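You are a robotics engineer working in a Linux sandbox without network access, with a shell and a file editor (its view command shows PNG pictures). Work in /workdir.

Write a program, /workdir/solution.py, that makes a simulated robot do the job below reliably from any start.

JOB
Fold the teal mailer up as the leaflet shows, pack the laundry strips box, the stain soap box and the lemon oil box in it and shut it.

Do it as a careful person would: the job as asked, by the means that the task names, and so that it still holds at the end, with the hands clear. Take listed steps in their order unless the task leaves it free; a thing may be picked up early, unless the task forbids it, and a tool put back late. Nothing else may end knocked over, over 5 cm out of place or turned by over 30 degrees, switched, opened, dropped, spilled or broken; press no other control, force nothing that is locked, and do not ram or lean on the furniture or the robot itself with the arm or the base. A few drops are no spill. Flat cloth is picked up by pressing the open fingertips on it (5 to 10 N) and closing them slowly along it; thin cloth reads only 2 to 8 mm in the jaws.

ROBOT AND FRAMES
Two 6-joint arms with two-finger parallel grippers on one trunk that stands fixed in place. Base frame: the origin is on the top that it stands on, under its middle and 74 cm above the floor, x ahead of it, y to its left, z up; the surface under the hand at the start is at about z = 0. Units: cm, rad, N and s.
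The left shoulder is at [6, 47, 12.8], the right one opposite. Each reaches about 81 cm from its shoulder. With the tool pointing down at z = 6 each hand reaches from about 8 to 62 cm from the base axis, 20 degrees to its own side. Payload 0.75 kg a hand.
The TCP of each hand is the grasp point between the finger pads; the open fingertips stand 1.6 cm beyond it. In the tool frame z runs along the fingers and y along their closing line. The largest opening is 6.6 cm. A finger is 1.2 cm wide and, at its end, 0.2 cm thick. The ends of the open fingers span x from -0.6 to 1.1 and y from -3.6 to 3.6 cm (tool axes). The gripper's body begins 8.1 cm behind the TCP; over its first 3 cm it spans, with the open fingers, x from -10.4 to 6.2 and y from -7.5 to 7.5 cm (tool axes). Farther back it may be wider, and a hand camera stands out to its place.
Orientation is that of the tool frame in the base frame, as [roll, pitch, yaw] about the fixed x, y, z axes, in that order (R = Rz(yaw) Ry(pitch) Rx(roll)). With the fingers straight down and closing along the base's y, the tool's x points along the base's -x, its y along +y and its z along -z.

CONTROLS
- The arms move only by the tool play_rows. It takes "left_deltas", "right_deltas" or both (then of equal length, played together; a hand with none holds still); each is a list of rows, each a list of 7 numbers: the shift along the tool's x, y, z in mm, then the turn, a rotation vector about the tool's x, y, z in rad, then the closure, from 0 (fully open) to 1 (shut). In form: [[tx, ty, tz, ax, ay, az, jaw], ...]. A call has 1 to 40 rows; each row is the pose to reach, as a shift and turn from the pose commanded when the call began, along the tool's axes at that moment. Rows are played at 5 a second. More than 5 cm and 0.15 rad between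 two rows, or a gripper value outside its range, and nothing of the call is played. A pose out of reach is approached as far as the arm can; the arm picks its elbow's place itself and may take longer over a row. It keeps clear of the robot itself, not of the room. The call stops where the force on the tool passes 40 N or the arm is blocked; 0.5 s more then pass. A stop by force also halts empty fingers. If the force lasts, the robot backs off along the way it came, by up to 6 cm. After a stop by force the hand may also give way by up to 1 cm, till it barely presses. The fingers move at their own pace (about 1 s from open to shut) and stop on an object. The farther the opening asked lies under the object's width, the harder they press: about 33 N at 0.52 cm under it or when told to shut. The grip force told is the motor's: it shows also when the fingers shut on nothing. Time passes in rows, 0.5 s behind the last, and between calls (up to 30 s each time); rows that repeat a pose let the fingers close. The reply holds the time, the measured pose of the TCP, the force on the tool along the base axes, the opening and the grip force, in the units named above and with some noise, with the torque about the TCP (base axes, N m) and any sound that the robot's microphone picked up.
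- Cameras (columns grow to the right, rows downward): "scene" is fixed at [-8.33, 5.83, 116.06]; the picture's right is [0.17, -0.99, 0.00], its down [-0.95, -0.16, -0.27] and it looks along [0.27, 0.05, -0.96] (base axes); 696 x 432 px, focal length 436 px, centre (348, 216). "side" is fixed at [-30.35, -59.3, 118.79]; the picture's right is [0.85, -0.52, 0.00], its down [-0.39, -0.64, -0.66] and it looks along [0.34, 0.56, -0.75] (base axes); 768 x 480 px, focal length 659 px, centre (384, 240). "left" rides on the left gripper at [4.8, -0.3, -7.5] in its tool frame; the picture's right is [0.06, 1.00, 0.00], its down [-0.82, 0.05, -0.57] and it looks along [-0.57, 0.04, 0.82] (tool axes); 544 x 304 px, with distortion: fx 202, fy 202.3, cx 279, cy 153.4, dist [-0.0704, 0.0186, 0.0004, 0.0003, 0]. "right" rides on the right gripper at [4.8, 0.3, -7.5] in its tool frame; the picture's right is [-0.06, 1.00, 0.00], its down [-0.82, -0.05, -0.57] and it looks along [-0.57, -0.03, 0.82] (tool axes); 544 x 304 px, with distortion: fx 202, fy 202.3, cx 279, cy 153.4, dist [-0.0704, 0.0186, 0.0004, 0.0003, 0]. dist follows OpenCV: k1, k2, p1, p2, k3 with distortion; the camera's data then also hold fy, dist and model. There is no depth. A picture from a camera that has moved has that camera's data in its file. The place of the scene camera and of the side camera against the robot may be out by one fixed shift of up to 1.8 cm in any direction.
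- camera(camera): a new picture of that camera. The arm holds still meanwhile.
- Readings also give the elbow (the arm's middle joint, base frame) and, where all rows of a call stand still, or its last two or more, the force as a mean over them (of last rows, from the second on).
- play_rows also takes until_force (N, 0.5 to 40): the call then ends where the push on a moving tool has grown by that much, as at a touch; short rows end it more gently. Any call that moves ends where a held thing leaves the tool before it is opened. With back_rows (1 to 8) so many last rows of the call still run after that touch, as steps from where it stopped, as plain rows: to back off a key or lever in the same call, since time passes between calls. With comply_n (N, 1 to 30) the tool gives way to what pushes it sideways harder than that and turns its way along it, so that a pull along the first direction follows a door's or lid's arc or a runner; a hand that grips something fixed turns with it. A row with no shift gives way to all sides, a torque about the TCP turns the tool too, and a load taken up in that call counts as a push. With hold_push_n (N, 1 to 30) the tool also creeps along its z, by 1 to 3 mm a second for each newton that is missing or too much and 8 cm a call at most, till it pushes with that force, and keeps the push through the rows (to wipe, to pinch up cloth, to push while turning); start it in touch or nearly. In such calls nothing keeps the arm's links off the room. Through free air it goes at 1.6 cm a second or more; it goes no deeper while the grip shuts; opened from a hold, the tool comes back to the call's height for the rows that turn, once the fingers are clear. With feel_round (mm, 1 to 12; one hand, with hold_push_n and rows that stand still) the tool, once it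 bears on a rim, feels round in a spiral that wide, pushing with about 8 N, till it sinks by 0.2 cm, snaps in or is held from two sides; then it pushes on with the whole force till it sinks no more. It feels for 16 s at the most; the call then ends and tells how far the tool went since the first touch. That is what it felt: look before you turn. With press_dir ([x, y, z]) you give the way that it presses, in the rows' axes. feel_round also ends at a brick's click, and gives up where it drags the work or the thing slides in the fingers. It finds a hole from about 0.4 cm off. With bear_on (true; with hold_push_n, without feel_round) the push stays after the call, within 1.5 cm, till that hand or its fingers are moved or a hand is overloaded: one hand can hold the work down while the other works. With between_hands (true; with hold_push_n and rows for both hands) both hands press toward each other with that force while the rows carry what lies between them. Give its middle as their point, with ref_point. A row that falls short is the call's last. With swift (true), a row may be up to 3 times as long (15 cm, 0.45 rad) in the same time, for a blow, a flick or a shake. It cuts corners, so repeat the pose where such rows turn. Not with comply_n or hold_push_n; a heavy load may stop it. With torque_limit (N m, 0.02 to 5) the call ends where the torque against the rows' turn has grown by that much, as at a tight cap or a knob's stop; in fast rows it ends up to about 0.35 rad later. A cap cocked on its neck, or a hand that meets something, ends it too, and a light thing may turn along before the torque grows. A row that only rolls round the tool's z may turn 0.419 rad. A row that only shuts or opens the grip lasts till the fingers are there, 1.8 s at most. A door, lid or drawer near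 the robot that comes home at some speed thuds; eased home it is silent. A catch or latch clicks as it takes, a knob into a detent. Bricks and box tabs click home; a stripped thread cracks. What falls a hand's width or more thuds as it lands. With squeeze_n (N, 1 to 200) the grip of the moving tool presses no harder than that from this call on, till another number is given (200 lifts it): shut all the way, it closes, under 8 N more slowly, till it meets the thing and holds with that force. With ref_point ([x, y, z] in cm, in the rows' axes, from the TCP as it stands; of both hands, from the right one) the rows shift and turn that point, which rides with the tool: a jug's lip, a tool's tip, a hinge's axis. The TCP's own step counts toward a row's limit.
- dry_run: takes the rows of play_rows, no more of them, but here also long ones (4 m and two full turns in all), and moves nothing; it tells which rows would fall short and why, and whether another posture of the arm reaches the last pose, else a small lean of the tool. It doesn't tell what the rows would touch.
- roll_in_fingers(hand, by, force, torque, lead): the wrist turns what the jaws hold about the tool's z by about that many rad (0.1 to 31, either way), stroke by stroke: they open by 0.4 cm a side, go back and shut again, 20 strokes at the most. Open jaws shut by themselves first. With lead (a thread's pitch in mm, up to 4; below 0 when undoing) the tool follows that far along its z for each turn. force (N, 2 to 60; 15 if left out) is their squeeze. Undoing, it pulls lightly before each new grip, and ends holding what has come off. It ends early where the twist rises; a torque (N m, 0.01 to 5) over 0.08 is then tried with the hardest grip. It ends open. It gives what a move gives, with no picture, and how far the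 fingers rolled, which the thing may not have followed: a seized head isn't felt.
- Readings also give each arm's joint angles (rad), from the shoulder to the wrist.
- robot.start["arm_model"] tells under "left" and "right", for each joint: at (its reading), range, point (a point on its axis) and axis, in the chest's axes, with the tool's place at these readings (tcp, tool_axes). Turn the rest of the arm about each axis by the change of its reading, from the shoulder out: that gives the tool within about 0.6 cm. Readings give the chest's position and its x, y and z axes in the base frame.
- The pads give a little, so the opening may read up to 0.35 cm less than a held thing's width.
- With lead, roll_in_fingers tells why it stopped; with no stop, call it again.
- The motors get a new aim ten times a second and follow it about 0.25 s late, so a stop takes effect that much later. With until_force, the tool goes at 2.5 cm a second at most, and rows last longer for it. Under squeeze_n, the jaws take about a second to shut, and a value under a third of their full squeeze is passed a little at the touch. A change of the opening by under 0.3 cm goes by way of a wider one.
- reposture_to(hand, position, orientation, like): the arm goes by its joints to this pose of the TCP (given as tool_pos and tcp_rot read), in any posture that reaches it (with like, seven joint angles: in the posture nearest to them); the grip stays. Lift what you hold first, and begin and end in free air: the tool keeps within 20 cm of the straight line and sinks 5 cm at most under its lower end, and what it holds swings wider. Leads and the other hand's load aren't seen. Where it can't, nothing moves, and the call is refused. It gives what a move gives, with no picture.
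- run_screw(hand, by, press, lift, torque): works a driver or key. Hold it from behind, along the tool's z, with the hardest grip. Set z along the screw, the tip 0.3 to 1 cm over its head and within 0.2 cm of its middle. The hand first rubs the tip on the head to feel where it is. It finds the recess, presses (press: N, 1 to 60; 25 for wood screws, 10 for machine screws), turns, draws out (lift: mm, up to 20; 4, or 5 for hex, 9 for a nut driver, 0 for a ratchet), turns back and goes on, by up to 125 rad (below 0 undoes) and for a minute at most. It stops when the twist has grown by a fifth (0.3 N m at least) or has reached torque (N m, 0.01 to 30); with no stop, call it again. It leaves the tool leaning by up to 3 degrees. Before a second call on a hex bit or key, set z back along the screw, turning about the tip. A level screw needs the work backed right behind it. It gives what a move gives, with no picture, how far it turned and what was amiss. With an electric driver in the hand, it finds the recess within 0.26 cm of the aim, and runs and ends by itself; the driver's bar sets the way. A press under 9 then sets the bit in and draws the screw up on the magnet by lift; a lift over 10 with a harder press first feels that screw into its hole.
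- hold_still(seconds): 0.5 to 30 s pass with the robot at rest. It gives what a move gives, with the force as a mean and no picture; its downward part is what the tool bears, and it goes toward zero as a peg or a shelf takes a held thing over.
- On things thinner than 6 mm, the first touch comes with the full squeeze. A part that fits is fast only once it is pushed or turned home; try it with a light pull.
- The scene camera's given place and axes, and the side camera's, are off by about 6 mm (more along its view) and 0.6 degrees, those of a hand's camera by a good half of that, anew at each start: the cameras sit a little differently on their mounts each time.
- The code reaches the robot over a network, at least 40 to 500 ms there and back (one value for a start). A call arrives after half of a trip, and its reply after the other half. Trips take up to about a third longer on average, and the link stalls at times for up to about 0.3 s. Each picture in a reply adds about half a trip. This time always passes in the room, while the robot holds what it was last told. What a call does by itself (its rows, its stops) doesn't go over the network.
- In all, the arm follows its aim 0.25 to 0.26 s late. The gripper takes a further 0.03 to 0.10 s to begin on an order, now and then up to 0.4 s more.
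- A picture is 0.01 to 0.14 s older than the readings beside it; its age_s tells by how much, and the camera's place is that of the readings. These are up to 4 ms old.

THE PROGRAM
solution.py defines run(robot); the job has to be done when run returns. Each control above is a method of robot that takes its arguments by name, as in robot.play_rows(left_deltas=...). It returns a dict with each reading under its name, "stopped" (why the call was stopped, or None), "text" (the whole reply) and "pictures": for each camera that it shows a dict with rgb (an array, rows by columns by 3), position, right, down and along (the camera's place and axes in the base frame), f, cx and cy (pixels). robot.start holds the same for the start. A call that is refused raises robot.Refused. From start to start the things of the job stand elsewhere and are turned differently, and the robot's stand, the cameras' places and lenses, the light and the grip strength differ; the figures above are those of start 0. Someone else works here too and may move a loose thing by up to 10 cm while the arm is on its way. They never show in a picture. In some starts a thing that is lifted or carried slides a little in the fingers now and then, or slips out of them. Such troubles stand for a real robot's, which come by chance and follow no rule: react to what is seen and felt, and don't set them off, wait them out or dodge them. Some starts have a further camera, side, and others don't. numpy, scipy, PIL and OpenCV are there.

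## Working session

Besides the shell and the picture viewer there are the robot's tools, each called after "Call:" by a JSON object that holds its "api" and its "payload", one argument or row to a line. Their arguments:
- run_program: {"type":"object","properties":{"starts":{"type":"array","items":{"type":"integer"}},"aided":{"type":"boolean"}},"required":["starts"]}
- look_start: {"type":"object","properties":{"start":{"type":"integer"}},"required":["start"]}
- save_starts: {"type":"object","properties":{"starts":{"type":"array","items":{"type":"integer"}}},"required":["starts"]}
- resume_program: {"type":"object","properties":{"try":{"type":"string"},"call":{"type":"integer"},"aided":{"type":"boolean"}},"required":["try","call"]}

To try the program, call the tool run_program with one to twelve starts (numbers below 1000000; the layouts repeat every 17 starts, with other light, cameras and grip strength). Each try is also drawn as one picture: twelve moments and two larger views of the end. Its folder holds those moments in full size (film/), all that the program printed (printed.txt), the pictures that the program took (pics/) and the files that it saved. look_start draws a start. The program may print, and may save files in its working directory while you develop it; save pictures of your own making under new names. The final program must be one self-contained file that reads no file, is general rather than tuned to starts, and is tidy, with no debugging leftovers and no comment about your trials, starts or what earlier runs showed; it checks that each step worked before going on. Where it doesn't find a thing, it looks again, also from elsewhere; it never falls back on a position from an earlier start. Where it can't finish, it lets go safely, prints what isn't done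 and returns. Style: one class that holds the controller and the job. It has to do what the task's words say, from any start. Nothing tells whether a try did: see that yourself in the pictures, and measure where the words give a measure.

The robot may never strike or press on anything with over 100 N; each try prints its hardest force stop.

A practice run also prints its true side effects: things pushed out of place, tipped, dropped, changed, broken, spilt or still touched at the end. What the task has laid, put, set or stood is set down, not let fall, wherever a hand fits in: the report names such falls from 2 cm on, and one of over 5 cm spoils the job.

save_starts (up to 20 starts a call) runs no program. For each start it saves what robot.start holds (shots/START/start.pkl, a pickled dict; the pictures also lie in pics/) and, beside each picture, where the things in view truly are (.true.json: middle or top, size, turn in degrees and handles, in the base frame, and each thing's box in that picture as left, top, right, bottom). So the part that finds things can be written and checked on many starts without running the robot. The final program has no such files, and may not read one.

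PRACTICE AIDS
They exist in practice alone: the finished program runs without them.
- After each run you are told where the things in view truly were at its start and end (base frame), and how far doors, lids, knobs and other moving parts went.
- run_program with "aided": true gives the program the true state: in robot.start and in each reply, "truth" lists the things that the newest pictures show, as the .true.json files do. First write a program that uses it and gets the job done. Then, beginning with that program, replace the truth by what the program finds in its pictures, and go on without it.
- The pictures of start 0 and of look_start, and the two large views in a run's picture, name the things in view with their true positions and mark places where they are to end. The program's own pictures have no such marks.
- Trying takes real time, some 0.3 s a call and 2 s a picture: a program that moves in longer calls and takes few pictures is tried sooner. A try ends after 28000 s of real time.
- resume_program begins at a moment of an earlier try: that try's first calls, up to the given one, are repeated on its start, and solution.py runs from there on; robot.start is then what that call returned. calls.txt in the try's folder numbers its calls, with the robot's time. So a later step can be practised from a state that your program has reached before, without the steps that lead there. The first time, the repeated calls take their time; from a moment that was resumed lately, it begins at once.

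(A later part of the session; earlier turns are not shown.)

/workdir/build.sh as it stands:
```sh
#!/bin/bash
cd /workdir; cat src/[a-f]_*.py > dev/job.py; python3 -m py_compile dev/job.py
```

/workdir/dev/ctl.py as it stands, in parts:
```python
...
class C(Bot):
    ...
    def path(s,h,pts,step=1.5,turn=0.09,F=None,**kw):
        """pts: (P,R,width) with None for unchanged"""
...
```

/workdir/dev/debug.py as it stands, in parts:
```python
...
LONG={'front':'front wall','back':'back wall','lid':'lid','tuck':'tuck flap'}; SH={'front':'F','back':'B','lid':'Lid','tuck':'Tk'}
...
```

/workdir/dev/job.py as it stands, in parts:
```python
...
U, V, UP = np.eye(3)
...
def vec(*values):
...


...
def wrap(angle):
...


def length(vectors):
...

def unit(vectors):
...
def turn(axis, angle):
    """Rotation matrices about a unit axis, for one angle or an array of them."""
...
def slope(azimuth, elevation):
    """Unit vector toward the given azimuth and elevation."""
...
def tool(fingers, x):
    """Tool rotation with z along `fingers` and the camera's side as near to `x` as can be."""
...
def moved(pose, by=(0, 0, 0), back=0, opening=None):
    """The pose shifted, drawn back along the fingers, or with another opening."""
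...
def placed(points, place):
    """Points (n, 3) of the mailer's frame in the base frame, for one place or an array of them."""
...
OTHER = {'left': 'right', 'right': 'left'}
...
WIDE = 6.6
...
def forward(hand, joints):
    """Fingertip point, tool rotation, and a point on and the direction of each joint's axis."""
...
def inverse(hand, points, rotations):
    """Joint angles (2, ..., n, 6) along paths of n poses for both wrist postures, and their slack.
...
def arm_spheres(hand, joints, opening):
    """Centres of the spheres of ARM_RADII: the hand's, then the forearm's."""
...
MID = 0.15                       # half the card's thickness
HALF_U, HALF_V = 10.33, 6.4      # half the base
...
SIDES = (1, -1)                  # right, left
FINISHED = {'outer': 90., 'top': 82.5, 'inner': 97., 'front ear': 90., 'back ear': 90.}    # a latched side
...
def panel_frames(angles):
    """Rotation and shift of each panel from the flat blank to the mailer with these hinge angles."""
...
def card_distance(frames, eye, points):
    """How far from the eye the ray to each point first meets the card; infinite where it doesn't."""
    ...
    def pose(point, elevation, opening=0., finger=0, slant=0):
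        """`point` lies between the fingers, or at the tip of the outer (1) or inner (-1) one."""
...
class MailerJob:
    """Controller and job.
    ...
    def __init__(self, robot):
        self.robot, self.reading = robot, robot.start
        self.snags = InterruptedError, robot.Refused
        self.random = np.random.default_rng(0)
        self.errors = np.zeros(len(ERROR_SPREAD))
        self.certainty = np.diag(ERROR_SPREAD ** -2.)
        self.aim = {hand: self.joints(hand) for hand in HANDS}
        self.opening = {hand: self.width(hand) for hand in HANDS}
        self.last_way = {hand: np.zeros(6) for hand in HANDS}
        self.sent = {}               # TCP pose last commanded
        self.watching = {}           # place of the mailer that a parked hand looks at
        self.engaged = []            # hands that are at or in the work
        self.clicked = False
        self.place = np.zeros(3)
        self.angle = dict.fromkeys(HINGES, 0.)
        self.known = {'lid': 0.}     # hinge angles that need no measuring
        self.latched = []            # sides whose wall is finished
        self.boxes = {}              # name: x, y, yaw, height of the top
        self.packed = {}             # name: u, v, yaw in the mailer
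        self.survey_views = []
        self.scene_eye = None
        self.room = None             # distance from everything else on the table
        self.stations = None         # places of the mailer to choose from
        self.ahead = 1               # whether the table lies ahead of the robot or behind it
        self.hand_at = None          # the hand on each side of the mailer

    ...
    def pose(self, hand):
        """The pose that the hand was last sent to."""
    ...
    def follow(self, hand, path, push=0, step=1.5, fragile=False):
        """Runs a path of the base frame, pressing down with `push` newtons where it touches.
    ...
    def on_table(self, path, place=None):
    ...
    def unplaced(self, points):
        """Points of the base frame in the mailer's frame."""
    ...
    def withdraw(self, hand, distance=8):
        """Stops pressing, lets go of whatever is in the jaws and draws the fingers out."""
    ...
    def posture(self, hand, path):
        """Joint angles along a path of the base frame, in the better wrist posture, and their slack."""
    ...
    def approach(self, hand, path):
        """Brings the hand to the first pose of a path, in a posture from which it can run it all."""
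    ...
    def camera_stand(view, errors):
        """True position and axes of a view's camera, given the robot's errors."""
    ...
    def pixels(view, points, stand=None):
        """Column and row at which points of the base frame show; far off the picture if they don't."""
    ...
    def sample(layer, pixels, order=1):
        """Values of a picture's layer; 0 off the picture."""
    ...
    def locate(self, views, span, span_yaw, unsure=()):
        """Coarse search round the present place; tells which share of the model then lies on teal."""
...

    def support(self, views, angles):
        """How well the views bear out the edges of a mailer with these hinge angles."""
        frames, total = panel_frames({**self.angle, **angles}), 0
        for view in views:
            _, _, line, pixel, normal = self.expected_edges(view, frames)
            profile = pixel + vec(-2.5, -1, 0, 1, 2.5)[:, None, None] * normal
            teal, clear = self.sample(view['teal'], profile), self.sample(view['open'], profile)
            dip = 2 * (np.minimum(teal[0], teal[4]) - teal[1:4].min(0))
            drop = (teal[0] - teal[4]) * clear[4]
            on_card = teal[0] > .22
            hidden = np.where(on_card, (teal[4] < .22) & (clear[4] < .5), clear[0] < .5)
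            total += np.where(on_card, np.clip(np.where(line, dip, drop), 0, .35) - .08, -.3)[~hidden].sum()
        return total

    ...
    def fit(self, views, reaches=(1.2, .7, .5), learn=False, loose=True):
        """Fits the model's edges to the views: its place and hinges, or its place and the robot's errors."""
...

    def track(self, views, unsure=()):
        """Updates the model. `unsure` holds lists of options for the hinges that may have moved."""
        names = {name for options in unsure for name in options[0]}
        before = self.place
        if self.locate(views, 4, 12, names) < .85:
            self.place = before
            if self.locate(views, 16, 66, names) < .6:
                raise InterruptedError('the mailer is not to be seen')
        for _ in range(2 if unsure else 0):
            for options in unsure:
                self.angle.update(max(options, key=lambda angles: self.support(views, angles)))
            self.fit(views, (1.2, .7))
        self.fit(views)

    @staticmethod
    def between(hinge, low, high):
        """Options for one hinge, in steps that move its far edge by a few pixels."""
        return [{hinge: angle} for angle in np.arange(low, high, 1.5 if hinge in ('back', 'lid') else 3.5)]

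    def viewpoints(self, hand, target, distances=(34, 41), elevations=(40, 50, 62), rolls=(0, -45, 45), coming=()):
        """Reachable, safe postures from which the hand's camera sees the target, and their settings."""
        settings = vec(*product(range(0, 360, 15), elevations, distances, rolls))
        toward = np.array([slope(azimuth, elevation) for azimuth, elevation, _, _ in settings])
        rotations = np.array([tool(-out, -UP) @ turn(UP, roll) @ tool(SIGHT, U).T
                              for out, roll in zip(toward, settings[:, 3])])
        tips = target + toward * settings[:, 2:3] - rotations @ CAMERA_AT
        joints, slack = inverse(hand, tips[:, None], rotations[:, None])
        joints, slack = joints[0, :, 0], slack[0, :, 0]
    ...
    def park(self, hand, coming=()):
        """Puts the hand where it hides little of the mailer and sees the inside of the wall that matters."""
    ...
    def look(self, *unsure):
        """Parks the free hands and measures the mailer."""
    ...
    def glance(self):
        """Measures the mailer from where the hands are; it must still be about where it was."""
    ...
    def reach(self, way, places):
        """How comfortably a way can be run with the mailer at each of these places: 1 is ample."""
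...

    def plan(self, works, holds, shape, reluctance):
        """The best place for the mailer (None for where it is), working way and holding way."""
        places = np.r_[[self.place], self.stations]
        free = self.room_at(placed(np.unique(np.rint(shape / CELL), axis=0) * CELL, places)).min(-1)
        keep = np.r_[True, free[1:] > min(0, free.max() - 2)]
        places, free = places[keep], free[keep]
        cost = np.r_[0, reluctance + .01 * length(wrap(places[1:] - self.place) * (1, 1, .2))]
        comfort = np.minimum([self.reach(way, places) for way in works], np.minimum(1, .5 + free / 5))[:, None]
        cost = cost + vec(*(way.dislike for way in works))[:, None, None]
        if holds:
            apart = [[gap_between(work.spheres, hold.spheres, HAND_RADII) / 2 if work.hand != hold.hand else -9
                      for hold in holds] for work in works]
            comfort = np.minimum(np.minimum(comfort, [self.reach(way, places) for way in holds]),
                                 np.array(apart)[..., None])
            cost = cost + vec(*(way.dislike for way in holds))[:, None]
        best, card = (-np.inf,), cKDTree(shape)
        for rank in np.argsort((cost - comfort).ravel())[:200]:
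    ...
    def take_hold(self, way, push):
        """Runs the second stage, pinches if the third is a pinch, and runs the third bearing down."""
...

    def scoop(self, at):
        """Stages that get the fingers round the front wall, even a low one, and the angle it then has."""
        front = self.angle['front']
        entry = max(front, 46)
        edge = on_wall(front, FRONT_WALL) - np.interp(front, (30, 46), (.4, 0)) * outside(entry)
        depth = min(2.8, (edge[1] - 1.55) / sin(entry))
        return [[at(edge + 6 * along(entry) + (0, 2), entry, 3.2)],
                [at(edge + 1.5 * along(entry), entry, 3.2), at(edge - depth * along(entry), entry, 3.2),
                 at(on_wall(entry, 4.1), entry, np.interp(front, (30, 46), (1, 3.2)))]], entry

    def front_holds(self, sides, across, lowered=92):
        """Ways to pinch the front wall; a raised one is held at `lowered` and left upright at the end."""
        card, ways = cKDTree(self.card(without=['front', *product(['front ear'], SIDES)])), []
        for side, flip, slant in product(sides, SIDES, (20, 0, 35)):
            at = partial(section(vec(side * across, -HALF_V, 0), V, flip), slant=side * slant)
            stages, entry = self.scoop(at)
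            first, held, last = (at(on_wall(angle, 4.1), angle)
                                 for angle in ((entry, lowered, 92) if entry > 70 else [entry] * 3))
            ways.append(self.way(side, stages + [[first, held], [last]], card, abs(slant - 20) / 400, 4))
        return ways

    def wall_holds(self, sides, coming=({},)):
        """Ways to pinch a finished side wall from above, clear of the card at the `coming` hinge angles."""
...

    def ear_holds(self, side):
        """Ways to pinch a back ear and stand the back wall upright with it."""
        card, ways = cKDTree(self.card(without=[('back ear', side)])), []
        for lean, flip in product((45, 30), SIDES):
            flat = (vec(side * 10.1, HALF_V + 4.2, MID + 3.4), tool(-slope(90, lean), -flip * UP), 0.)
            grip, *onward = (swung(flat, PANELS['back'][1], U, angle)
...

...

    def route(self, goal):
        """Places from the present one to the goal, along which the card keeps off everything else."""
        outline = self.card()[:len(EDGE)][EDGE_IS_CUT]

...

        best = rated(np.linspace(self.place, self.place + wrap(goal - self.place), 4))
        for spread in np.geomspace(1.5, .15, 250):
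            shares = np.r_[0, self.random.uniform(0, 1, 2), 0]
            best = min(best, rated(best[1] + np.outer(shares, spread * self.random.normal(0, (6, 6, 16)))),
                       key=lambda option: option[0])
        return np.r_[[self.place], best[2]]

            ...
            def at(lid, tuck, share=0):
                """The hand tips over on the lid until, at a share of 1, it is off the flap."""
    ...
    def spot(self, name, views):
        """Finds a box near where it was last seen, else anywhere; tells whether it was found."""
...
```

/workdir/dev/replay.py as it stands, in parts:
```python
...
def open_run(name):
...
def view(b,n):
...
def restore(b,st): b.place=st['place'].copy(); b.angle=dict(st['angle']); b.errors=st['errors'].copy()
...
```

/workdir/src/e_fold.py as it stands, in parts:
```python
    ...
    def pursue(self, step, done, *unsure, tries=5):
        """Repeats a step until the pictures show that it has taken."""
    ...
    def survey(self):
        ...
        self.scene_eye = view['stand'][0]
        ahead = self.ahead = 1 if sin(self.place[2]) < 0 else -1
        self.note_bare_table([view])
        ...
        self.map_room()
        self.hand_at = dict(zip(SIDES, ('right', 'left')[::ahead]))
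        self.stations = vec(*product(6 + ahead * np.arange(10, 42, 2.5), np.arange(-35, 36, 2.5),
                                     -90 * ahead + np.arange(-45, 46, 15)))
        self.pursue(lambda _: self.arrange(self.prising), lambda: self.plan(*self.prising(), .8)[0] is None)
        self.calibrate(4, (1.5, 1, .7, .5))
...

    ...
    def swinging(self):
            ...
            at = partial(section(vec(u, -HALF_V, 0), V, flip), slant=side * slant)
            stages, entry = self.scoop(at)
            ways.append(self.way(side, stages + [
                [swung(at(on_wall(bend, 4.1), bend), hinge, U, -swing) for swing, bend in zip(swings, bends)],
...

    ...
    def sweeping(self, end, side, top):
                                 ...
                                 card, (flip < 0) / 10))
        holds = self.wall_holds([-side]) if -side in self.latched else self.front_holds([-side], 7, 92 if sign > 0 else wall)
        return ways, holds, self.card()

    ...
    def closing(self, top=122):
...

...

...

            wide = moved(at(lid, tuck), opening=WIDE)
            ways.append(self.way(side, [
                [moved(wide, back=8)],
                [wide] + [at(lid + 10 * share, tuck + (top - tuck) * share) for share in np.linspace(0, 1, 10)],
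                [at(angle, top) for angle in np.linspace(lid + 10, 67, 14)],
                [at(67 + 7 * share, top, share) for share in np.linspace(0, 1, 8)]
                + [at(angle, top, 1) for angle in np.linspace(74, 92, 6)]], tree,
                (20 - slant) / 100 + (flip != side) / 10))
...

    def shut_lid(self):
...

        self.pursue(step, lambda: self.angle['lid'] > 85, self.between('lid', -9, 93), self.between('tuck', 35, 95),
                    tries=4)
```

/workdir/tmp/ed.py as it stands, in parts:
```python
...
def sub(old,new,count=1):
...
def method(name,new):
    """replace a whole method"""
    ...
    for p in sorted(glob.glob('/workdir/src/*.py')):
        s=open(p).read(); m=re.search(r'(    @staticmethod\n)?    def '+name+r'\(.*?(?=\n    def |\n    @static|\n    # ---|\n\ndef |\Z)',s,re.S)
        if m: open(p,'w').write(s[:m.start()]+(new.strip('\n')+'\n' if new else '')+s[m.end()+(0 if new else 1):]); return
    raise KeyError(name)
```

```bash
cd /workdir; echo "#### 6"; sed -n '1,/== 7/p' runs/068_start6/log.txt | grep -vE "hold|glance.*[0-9] $|slid" | cut -c1-170; echo "#### 7"; sed -n '1,/== 13/p' runs/068_start7/log.txt | grep -vE "hold|glance.*[0-9] $|slid|plan" | cut -c1-170
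```

```text
#### 6
0 == 0 find the blank and pull it into the open  cpu 0
23 calib 1400 0.32 3.6,18.7,-95 off 0.1,0.1,0 
23   plan [  26.    22.5 -105. ] c1.0 left#5/8 m1.9 r1.5
38 look 19.9,20.6,-98 off 0.1,0.0,0 
38   plan [  26.    22.5 -105. ] c1.0 left#4/8 m1.9 r1.5
54 look 24.6,21.6,-101 off 0.1,-0.0,0 
54   plan stay c0.9 left#4/8 m1.9 r1.7
59 look 24.6,21.6,-101 off 0.1,0.0,0 
59   plan stay c0.9 left#4/8 m1.9 r1.7
66   tight transit left -2.0
89   REFUSED reposture_to it found no way there; nothing moved
98 calib 2008 0.28 24.6,21.6,-101 off 0.1,-0.0,0 
101 look 24.6,21.7,-101 off 0.1,-0.1,0 
101 == 1 lift the front wall off the table  cpu 13
101   plan stay c0.9 left#4/8 m1.9 r1.7
149 look 25.5,21.6,-102 off 0.1,-0.0,-0 F=19/20
149 == 2 raise the back wall  cpu 14
149   plan stay c0.6 left#12/24 m2.4 r1.0 right#88/120 m1.2 r0.6
180 look 25.2,21.6,-102 off 0.1,-0.1,0 F=62/61 B=44/44
180 == 3 raise the front wall  cpu 20
180   plan [ 33.5   7.5 -45. ] c1.0 left#6/8 m3.1 r1.2 right#31/120 m1.0 r1.0
203 look 32.9,10.0,-51 off 0.1,-0.1,0 
203   plan stay c0.6 left#6/8 m3.0 r0.6 right#84/120 m0.9 r0.9
230 look 33.0,10.1,-52 off 0.1,-0.1,0 F=85/84 eRF=-27/-26 eLF=-27/-26
230 == 4 fold in the right back ear  cpu 27
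230   plan [ 43.5  10.  -90. ] c1.0 right#0/2 m1.8 r1.1 left#3/6 m3.7 r2.3
248 look 43.4,9.9,-90 off 0.0,-0.2,-0 
248   plan stay c1.0 right#0/2 m1.8 r1.1 left#0/6 m3.7 r2.3
274 look 43.6,10.0,-89 off 0.0,-0.2,-0 eRB=83/82
274 == 5 fold in the right front ear  cpu 32
274   plan [ 41.    2.5 -60. ] c0.9 right#0/2 m1.4 r0.9 left#0/6 m3.7 r2.2
292 look 40.8,2.6,-60 off 0.1,-0.3,-0 
292   plan stay c0.9 right#0/2 m1.4 r0.9 left#0/6 m3.7 r2.2
318 look 40.8,2.4,-60 off 0.1,-0.3,-0 eRF=80/82
318 == 6 fold in the left back ear  cpu 36
318   plan stay c0.7 left#0/2 m1.7 r0.7 right#0/6 m3.7 r1.4
344 look 41.1,2.2,-61 off 0.2,-0.3,-0 B=38/37 eLB=83/81
344 == 7 fold in the left front ear  cpu 38
#### 7
0 == 0 find the blank and pull it into the open  cpu 0
24 calib 1317 0.32 5.1,18.4,-104 off -0.1,-0.2,-0 
40 look 20.6,16.9,-104 off -0.1,-0.2,-0 
45 look 20.6,16.9,-104 off -0.1,-0.2,-0 
68   tight transit right -0.4
71   tight transit right -0.7
79 calib 2041 0.29 20.7,16.8,-104 off -0.2,-0.1,-0 
82 look 20.7,16.8,-104 off -0.2,-0.1,-0 
82 == 1 lift the front wall off the table  cpu 11
101 look 20.9,16.7,-103 off -0.2,-0.1,-0 F=20/21
101 == 2 raise the back wall  cpu 13
133 look 20.5,16.6,-103 off -0.2,-0.2,0 F=62/61 B=45/45
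133 == 3 raise the front wall  cpu 19
151 look 23.5,12.5,-90 off -0.2,-0.2,-1 
177 look 23.8,12.4,-91 off -0.3,-0.3,-1 F=90/89 eRF=-40/-40 eLF=-39/-40
177 == 4 fold in the right back ear  cpu 25
203 look 24.2,12.2,-91 off -0.2,-0.2,-1 B=39/38 eRB=84/82 wL=6/0
203 == 5 fold in the right front ear  cpu 27
208  glance 24.2,12.2,-91 off -0.2,-0.2,-1 wL=6/0
221 look 28.5,12.4,-75 off -0.3,-0.2,0 
247 look 28.7,12.2,-75 off -0.3,-0.3,-1 eRF=90/88
247 == 6 fold in the left back ear  cpu 31
265 look 38.3,-7.4,-75 off -0.5,-0.3,-0 
291 look 38.4,-7.6,-75 off -0.4,-0.2,0 eLB=87/85
291 == 7 fold in the left front ear  cpu 35
317 look 38.4,-7.5,-75 off -0.4,-0.2,-0 eLF=86/84
317 == 8 fold the right side wall  cpu 38
334 look 36.1,-7.6,-60 off -0.5,-0.1,-1 
347  glance 36.2,-7.3,-60 off -0.6,-0.4,-1 B=81/80
356   heard click, click
372 look 35.5,-7.4,-62 off -0.5,-0.5,-1 B=92/89 Ro=89/90 Rt=45/81 Ri=64/98 eRB=90/90
372 == 9 fold the left side wall  cpu 44
391 look 38.4,-10.0,-90 off -0.5,-0.3,-1 
415   heard click, click
430 look 38.4,-10.0,-89 off -0.7,-0.1,-1 Lo=87/90 Lt=77/82 Li=19/98 eLF=90/90
430 == 10 pack the laundry strips box  cpu 51
436   box laundry strips right [ 10.12 -23.72  73.     2.5 ] 0.93 off [-0.72 -0.18  0.    0.  ]
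452   box laundry strips right [ 38.84 -14.85   1.     1.9 ] 0.79 off [  -0.64   -0.35 -180.     -0.  ]
457 look 38.4,-9.9,-89 off -0.7,-0.2,-1 
457 == 11 pack the stain soap box  cpu 53
463   box stain soap right [ 18.88 -26.4   73.     2.6 ] 0.96 off [-0.78 -0.2   0.    0.  ]
479   box stain soap right [38.56 -4.64  0.    2.  ] 0.82 off [  -0.46   -0.26 -179.      0.  ]
485 look 38.3,-9.9,-90 off -0.6,-0.2,-0 
485 == 12 pack the lemon oil box  cpu 55
491   box lemon oil right [ 27.   -28.92  73.     2.6 ] 0.96 off [-0.8  -0.18  0.    0.  ]
507   box lemon oil right [38.64 -9.61  0.    2.  ] 0.94 off [  -0.44   -0.39 -179.      0.  ]
512 look 38.4,-9.8,-90 off -0.7,-0.3,-0 
512 == 13 fold the tuck flap  cpu 57
```

```bash
cd /workdir; cat > tmp/t1.py <<'EOF'
import sys; sys.path.insert(0,'/workdir/dev')
from replay import *
b=open_run('068_start4'); b.known={'lid':0.}
for n in (56,97,142,166):
    rec=[r for r in b.recs if r['ns'][-1]==n][0]; V_=[view(b,k) for k in rec['ns']]
    m=rec['truth']['teal mailer']; print(n,rec['before']['place'],m['centre'],m['yaw'])
    for span in((4,12),(16,66)):
        restore(b,rec['before']); t=time.time(); s=b.locate(V_,*span); print('  ',span,b.place,round(s,2),round(time.time()-t,2))
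EOF
python tmp/t1.py; python tmp/v.py 068_start4 97
```

```text
56 [  25.07   21.99 -103.53] [22.7, 19.5, 0.2] -70.0
   (4, 12) [ 23.07  18.99 -87.78] 0.86 0.23
   (16, 66) [ 22.57  19.49 -69.78] 0.93 0.33
97 [  26.    22.5 -105. ] [23.4, 19.4, 0.2] -70.0
   (4, 12) [ 22.75  24.25 -87.75] 0.86 0.2
   (16, 66) [ 23.25  19.5  -69.  ] 0.94 0.34
142 [  24.06   22.03 -102.9 ] [24.0, 19.4, 0.2] -69.0
   (4, 12) [ 23.81  20.28 -85.65] 0.88 0.2
   (16, 66) [ 23.81  19.78 -67.65] 0.95 0.35
166 [  24.35   21.67 -106.64] [24.3, 19.6, 0.2] -69.0
   (4, 12) [ 24.1   23.92 -89.39] 0.84 0.2
   (16, 66) [ 24.1   19.67 -66.89] 0.94 0.35
```

View /workdir/tmp/a.png

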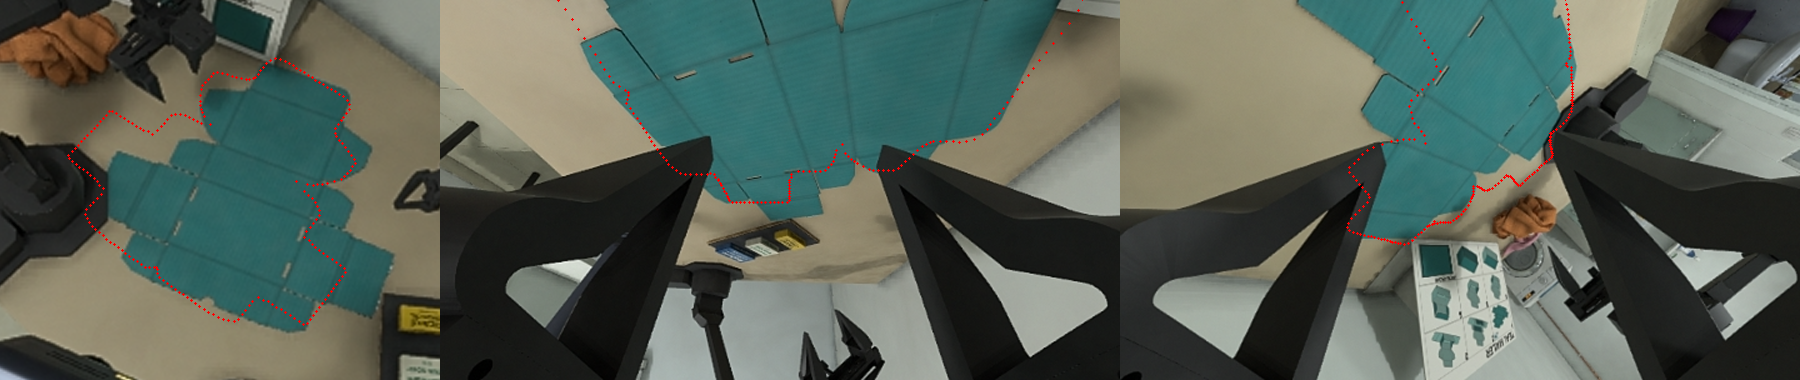

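```bash
cd /workdir; cat > tmp/p.py <<'EOF'
from ed import *
# ---- tracking
sub('''    def support(self, views, angles):
        """How well the views bear out the edges of a mailer with these hinge angles."""
        frames, total = panel_frames({**self.angle, **angles}), 0
        for view in views:
''','''    def support(self, views, probes, angles):
        """How well the views bear out a mailer with these hinge angles: its edges, and teal behind the probes."""
        frames, total = panel_frames({**self.angle, **angles}), 0
        for view in views:
            covered = np.isfinite(card_distance(frames, self.unplaced(view['stand'][0]), self.unplaced(probes)))
            total += .15 * self.sample(view['evidence'], self.pixels(view, probes[covered]), 0).sum()
''')
method('track','''
    def track(self, views, unsure=()):
        """Updates the model. `unsure` holds lists of options for the hinges that may have moved."""
        names, place, angle = {name for options in unsure for name in options[0]}, self.place, self.angle
        starts = []
        for span, span_yaw in ((4, 12), (16, 66)):
            self.place = place
            if (self.locate(views, span, span_yaw, names) > .6
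                    and all(length((self.place - start) * (1, 1, .25)) > 2.5 for start in starts)):
                starts.append(self.place)
        if not starts:
            self.place = place
            raise InterruptedError('the mailer is not to be seen')
        cards = [self.card()] + [self.card(angles) for options in unsure for angles in options[::5]]
        probes = self.random.choice(np.concatenate(placed(np.concatenate(cards), np.array(starts))), 1000)
        probes += self.random.normal(0, 2.5, probes.shape)
        results = []
        for self.place in starts:
            self.angle = dict(angle)
            for _ in range(2 if unsure else 0):
                for options in unsure:
                    self.angle.update(max(options, key=partial(self.support, views, probes)))
                self.fit(views, (1.2, .7))
            self.fit(views)
            results.append((self.support(views, probes, {}), self.place, self.angle))
        _, self.place, self.angle = max(results, key=lambda result: result[0])
''')
# ---- closing
sub('''            wide = moved(at(lid, tuck), opening=WIDE)
''','''            wide, bent = moved(at(lid, tuck), opening=WIDE), np.interp(lid, (0, 55), (10, 52))
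''')
sub('''[at(lid + 10 * share, tuck + (top - tuck) * share) for share in np.linspace(0, 1, 10)],
                [at(angle, top) for angle in np.linspace(lid + 10, 67, 14)],
                [at(67 + 7 * share, top, share) for share in np.linspace(0, 1, 8)]
                + [at(angle, top, 1) for angle in np.linspace(74, 92, 6)]], tree,''','''[at(*angles) for angles in np.linspace((lid, tuck), (bent, top), 10)],
                [at(angle, top) for angle in np.linspace(bent, 68, 14)],
                [at(68 + 9 * share, top, share) for share in np.linspace(0, 1, 8)]
                + [at(angle, top, 1) for angle in np.linspace(77, 92, 6)]], tree,''')
sub('''        self.pursue(step, lambda: self.angle['lid'] > 85, self.between('lid', -9, 93), self.between('tuck', 35, 95),
                    tries=4)''','''        ajar = [{'lid': lid, 'tuck': tuck} for lid, tuck in product(range(0, 70, 4), range(20, 80, 8))]
        tucked = [{'lid': lid, 'tuck': np.interp(lid, (68, 80, 92), (103, 97, 88))} for lid in range(68, 93, 2)]
        self.pursue(step, lambda: self.angle['lid'] > 86, ajar + tucked, tries=4)''')
# ---- planning
sub('''    def plan(self, works, holds, shape, reluctance):
        """The best place for the mailer (None for where it is), working way and holding way."""
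        places = np.r_[[self.place], self.stations]
        free''','''    def plan(self, works, holds, shape, reluctance):
        """The best place for the mailer (None for where it is), working way and holding way.

        The flat blank can only be dragged, not turned, and has to lie where it can be gripped later.
        """
        flat = self.angle['front'] < 12
        yaws = [self.place[2]] if flat else -90 * self.ahead + np.arange(-45, 46, 15)
        places = vec(self.place, *product(6 + self.ahead * np.arange(10, 42, 2.5), np.arange(-35, 36, 2.5), yaws))
        free''')
sub('''        comfort = np.minimum([self.reach(way, places) for way in works], np.minimum(1, .5 + free / 5))[:, None]
''','''        limit = np.minimum(1, .5 + free / 5)
        if flat:
            limit = np.minimum(limit, .1 + np.max([self.reach(way, places) for way in self.grips(20)], axis=0))
        comfort = np.minimum([self.reach(way, places) for way in works], limit)[:, None]
''')
sub('''        self.stations = None         # places of the mailer to choose from
''','')
sub('''        self.stations = vec(*product(6 + ahead * np.arange(10, 42, 2.5), np.arange(-35, 36, 2.5),
                                     -90 * ahead + np.arange(-45, 46, 15)))
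''','')
sub('''        ahead = self.ahead = 1 if''','''        self.ahead = 1 if''')
sub('''('right', 'left')[::ahead]''','''('right', 'left')[::self.ahead]''')
sub('''    def scoop(self, at):
        """Stages that get the fingers round the front wall, even a low one, and the angle it then has."""
        front = self.angle['front']
''','''    @staticmethod
    def scoop(at, front):
        """Stages that get the fingers round the front wall, even a low one, and the angle it then has."""
''')
sub('''    def front_holds(self, sides, across, lowered=92):''','''    def front_holds(self, sides, across, front, lowered=92):''')
sub('''            stages, entry = self.scoop(at)
            first,''','''            stages, entry = self.scoop(at, front)
            first,''')
sub('''            stages, entry = self.scoop(at)
            ways''','''            stages, entry = self.scoop(at, self.angle['front'])
            ways''')
sub('''        holds = self.wall_holds([-side]) if -side in self.latched else self.front_holds([-side], 7, 92 if sign > 0 else wall)
        return ways, holds, self.card()''','''        if -side in self.latched:
            return ways, self.wall_holds([-side]), self.card()
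        return ways, self.front_holds([-side], 7, self.angle['front'], 92 if sign > 0 else wall), self.card()''')
method('presses','''
    def presses(self, spots, shape, leans=(0, 15, 30, 45)):
        """Ways to press on flat card with the shut fingertips; `spots` holds (side, u, v)."""
        ways, card = [], cKDTree(shape[shape[:, 2] > 1.2])
        for (side, u, v), lean, roll in product(spots, leans, range(0, 360, 45)):
            for azimuth in (-50, 0, 50) if lean else (0,):
                touch = vec(u, v, 2 * MID), tool(-slope(90 - side * (90 + azimuth), 90 - lean), slope(roll, 0)), 0.
                ways.append(self.way(side, [[moved(touch, UP, back=10)], [moved(touch, UP)], [touch]], card,
                                     lean / 400, 2))
        return sorted(ways, key=lambda way: way.dislike - min(way.margin, 1))[:120]
''')
sub('''    def ear_holds(self, side):''','''    def grips(self, front):
        """Ways to take the mailer firmly, so that it can be slid and turned."""
        if self.latched:
            return self.wall_holds(self.latched)
        return [way for across in (2.5, -2.5, 6) for way in self.front_holds(SIDES, across, front)]

    def ear_holds(self, side):''')
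sub('''    def route(self, goal):
        """Places from the present one to the goal, along which the card keeps off everything else."""
''','''    def route(self, goal, turning):
        """Places from the present one to the goal, along which the card keeps off everything else."""
''')
sub('''        best = rated(np.linspace(self.place, self.place + wrap(goal - self.place), 4))''',
'''        best = rated(np.linspace(self.place, self.place + wrap(goal - self.place) * (1, 1, turning), 4))''')
sub('''            best = min(best, rated(best[1] + np.outer(shares, spread * self.random.normal(0, (6, 6, 16)))),
                       key=lambda option: option[0])''','''            change = np.outer(shares, spread * self.random.normal(0, (6, 6, 16 * turning)))
            best = min(best, rated(best[1] + change), key=lambda option: option[0])''')
method('slide','''
    def farthest(self, ways, route):
        """The way of holding that gets farthest along a route, and that part of the route."""
        def rated(way):
            ends = [self.on_table([way.stages[0][0], way.stages[2][0]], place) for place in route]
            points, rotations = (np.array([[pose[part] for pose in end] for end in ends]) for part in (0, 1))
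            slack = inverse(way.hand, points.swapaxes(0, 1), rotations.swapaxes(0, 1))[1].min(1)
            comfort = np.minimum(np.minimum.accumulate(slack, -1).max(0) / 12, self.reach(way, route))
            comfort = np.minimum.accumulate(np.minimum(comfort, 1))
            worth = np.where(comfort > .1, np.linspace(0, 2, len(route)), -9) + comfort - way.dislike
            return worth.max(), way, route[:np.argmax(worth) + 1]

        return max(map(rated, ways), key=lambda option: option[0])[1:]

    def slide(self, goal):
        """Slides the mailer toward the goal, as far as one hold of it allows, and looks where it is."""
        route, push = [], 0
        if self.angle['front'] > 12:
            way, route = self.farthest(self.grips(self.angle['front']), self.route(goal, True))
        if len(route) < 2 and not self.latched:
            spots = [(side, u, v) for side in SIDES for u, v in ((0, 2), (6 * side, 2), (-6 * side, 2), (0, 19))]
            spots = [spot for spot in spots if spot[2] < HALF_V or self.angle['back'] < 5]
            (way, route), push = self.farthest(self.presses(spots, self.card(), (0, 15)), self.route(goal, False)), 9
        if len(route) < 2:
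            raise RuntimeError('neither hand can slide the mailer')
        path = self.on_table(sum(way.stages, []))
        path += [self.on_table(way.stages[2][-1:], place)[0] for place in route[1:]]
        joints = self.posture(way.hand, path + [moved(path[-1], back=8)])[0]
        self.park(OTHER[way.hand], arm_spheres(way.hand, joints, WIDE))
        self.approach(way.hand, path)
        self.glance()
        self.take_hold(way, push)
        point, rotation, opening = self.pose(way.hand)
        grip = [(self.unplaced(point), turn(UP, -self.place[2]) @ rotation, opening)]
        route = route + np.linspace(self.place - route[0], np.zeros(3), len(route))
        path = [self.on_table(grip, place)[0] for place in route]
        try:
            self.follow(way.hand, path + [moved(path[-1], .08 * push * unit(path[-1][0] - path[-2][0]))], push)
        finally:
            point, rotation = forward(way.hand, self.joints(way.hand))[:2]
            misses = [length(pose[0] - point) + 5 * abs(pose[1] - rotation).max() for pose in path]
            self.place = route[np.argmin(misses)]
        self.follow(way.hand, [moved(self.pose(way.hand), (point - self.pose(way.hand)[0]) * (1, 1, 0))], push / 2)
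        self.withdraw(way.hand)
        self.look()
''')
EOF
cd tmp && python p.py && cd .. && ./build.sh
cat > tmp/t2.py <<'EOF'
import sys; sys.path.insert(0,'/workdir/dev')
from replay import *
for run in sys.argv[1:]:
    b=open_run(run); bad=0; t0=time.time(); cnt=0
    for rec in b.recs:
        if rec.get('learn'): continue
        m=rec['truth'].get('teal mailer')
        if not m: continue
        V_=[view(b,k) for k in rec['ns']]; restore(b,rec['before'])
        for v in V_: v['stand']=b.camera_stand(v,b.errors)
        un=[o for o in rec['unsure'] if list(o[0])!=['lid']]
        sides=[s for s in SIDES if abs(b.angle['inner',s]-97)<.05 and not any(('inner',s) in o[0] for o in un)]
        b.known={'lid':2.*(b.angle['back']>20),**{(k,s):a for k,a in FINISHED.items() for s in sides}}
        if b.angle['lid']>30:
            b.known.pop('lid')
            if un: un=[[{'lid': lid, 'tuck': tuck} for lid, tuck in product(range(0, 70, 4), range(20, 80, 8))]+[{'lid': lid, 'tuck': np.interp(lid, (68, 80, 92), (103, 97, 88))} for lid in range(68, 93, 2)]]
        elif 'lid' in b.known: b.angle['back']+=(b.angle['lid']-b.known['lid'])*.65*(len(sides)>0)
        try: MailerJob.track(b,V_,un)
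        except InterruptedError as e: print(rec['ns'][-1],e); continue
        d=vec(*m['centre'][:2],m['yaw'])-b.place; d[2]=wrap(d[2]); d0=vec(*m['centre'][:2],m['yaw'])-rec['after']['place']; out=[]; cnt+=1
        for k,l in LONG.items():
            tr=rec['truth'].get('teal mailer '+l)
            if tr and k not in b.known and abs(tr['now']-b.angle[k])>6: out.append(f"{SH[k]}={b.angle[k]:.0f}/{tr['now']:.0f} (was {rec['after']['angle'][k]:.0f})")
        if out or length(d[:2])>1.1 or abs(d[2])>2.2: print(rec['ns'][-1],d,'was',d0,*out)
    print(run,cnt,round((time.time()-t0)/cnt,2))
EOF
(python tmp/t2.py 068_start4 068_start5 068_start7 > tmp/o1.txt 2>&1 &) ; python tmp/t2.py 068_start1 068_start6 > tmp/o2.txt 2>&1; sleep 5; cat tmp/o1.txt tmp/o2.txt
```

```text
304 [ 0.35  0.41 -0.7 ] was [ 0.34  0.41 -0.7 ] wL=6/0 (was 6)
353 [ 0.31  0.49 -0.98] was [ 0.31  0.5  -0.97] Tk=-7/0 (was -6)
409 [ 0.48  0.62 -0.95] was [ 0.51  0.62 -0.96] Tk=-7/0 (was -5)
468 [ 0.4   0.51 -0.72] was [ 0.4   0.5  -0.71] eLB=81/89 (was 81)
494 [ 0.52  0.68 -1.24] was [ 0.52  0.69 -1.22] Ri=65/99 (was 44)
551 [ 0.84  0.61 -0.6 ] was [ 1.25  0.66 -0.45] Lt=75/83 (was 75) Li=44/96 (was 65)
667 [0.85 0.71 0.18] was [0.89 0.72 0.01]
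757 [0.87 0.68 0.52] was [0.91 0.69 0.61]
955 [ 0.73  0.63 -1.8 ] was [ 0.73  0.63 -1.79] Tk=86/36 (was 87)
961 [ 0.88  0.66 -1.18] was [ 0.92  0.67 -1.56] Tk=44/36 (was 82)
967 [ 0.7   0.52 -1.21] was [ 0.71  0.52 -1.19] Lid=84/55 (was 84) Tk=87/36 (was 87)
978 [ 0.86  0.8  -0.96] was [ 0.86  0.8  -0.96]
068_start1 83 1.37
383 [-0.06 -0.08 -0.13] was [-0.07 -0.09 -0.12] eLB=83/90 (was 82)
408 [ 0.06 -0.29 -0.37] was [ 0.05 -0.29 -0.39] Ri=2/100 (was 23)
465 [-0.1  -0.13 -0.29] was [-0.58 -0.12 -0.61] Li=19/99 (was 44)
068_start6 45 1.45
```

```bash
cd /workdir; ls; cat dev/cfg.json; wc -l src/*.py; cat tmp/o1.txt | tail -60
```

```text
build.sh
dev
pics
runs
shots
solution.py
src
start0
tmp
{"exp":"/workdir/dev/x_slide.py","jobs":[{"at":["068_start5",697],"cp":16,"exp":"/workdir/dev/x_close.py"}]}
  345 src/a_base.py
  250 src/b_arms.py
  404 src/c_eyes.py
  245 src/d_plan.py
  346 src/e_fold.py
  144 src/f_pack.py
 1734 total
260 [-0.09 -0.24 -0.24] was [-0.09 -0.24 -0.23] eRB=-6/0 (was -7)
068_start4 35 0.74
325 [ 0.1  -0.01 -0.63] was [ 0.09  0.   -0.63] Tk=-8/0 (was -6)
332 [ 0.16  0.02 -0.42] was [ 0.16  0.   -0.41] Tk=-7/0 (was -4) eLB=92/84 (was 85)
363 [ 0.05 -0.08 -0.44] was [ 0.03 -0.1  -0.5 ] Rt=32/81 (was 78) Ri=64/98 (was 66)
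422 [0.01 0.24 0.18] was [-0.09  0.23  0.2 ] Li=44/99 (was 44)
753 [ 0.05 -0.    0.36] was [ 0.05 -0.    0.36] Lid=71/55 (was 71) Tk=87/34 (was 87)
780 [0.02 0.01 0.29] was [0.02 0.02 0.07] Tk=42/32 (was 89)
068_start5 69 1.62
203 [-0.23 -0.24 -0.63] was [-0.23 -0.24 -0.63] wL=7/0 (was 6)
208 [-0.21 -0.25 -0.7 ] was [-0.21 -0.24 -0.72] wL=7/0 (was 6)
265 [-0.46 -0.33 -0.42] was [-0.48 -0.31 -0.43] Tk=-6/0 (was -3)
372 [-0.49 -0.45 -1.1 ] was [-0.49 -0.45 -1.11] Rt=45/81 (was 45) Ri=64/98 (was 64)
430 [-0.68 -0.12 -0.81] was [-0.71 -0.13 -0.82] Li=44/98 (was 19)
068_start7 57 1.36
```

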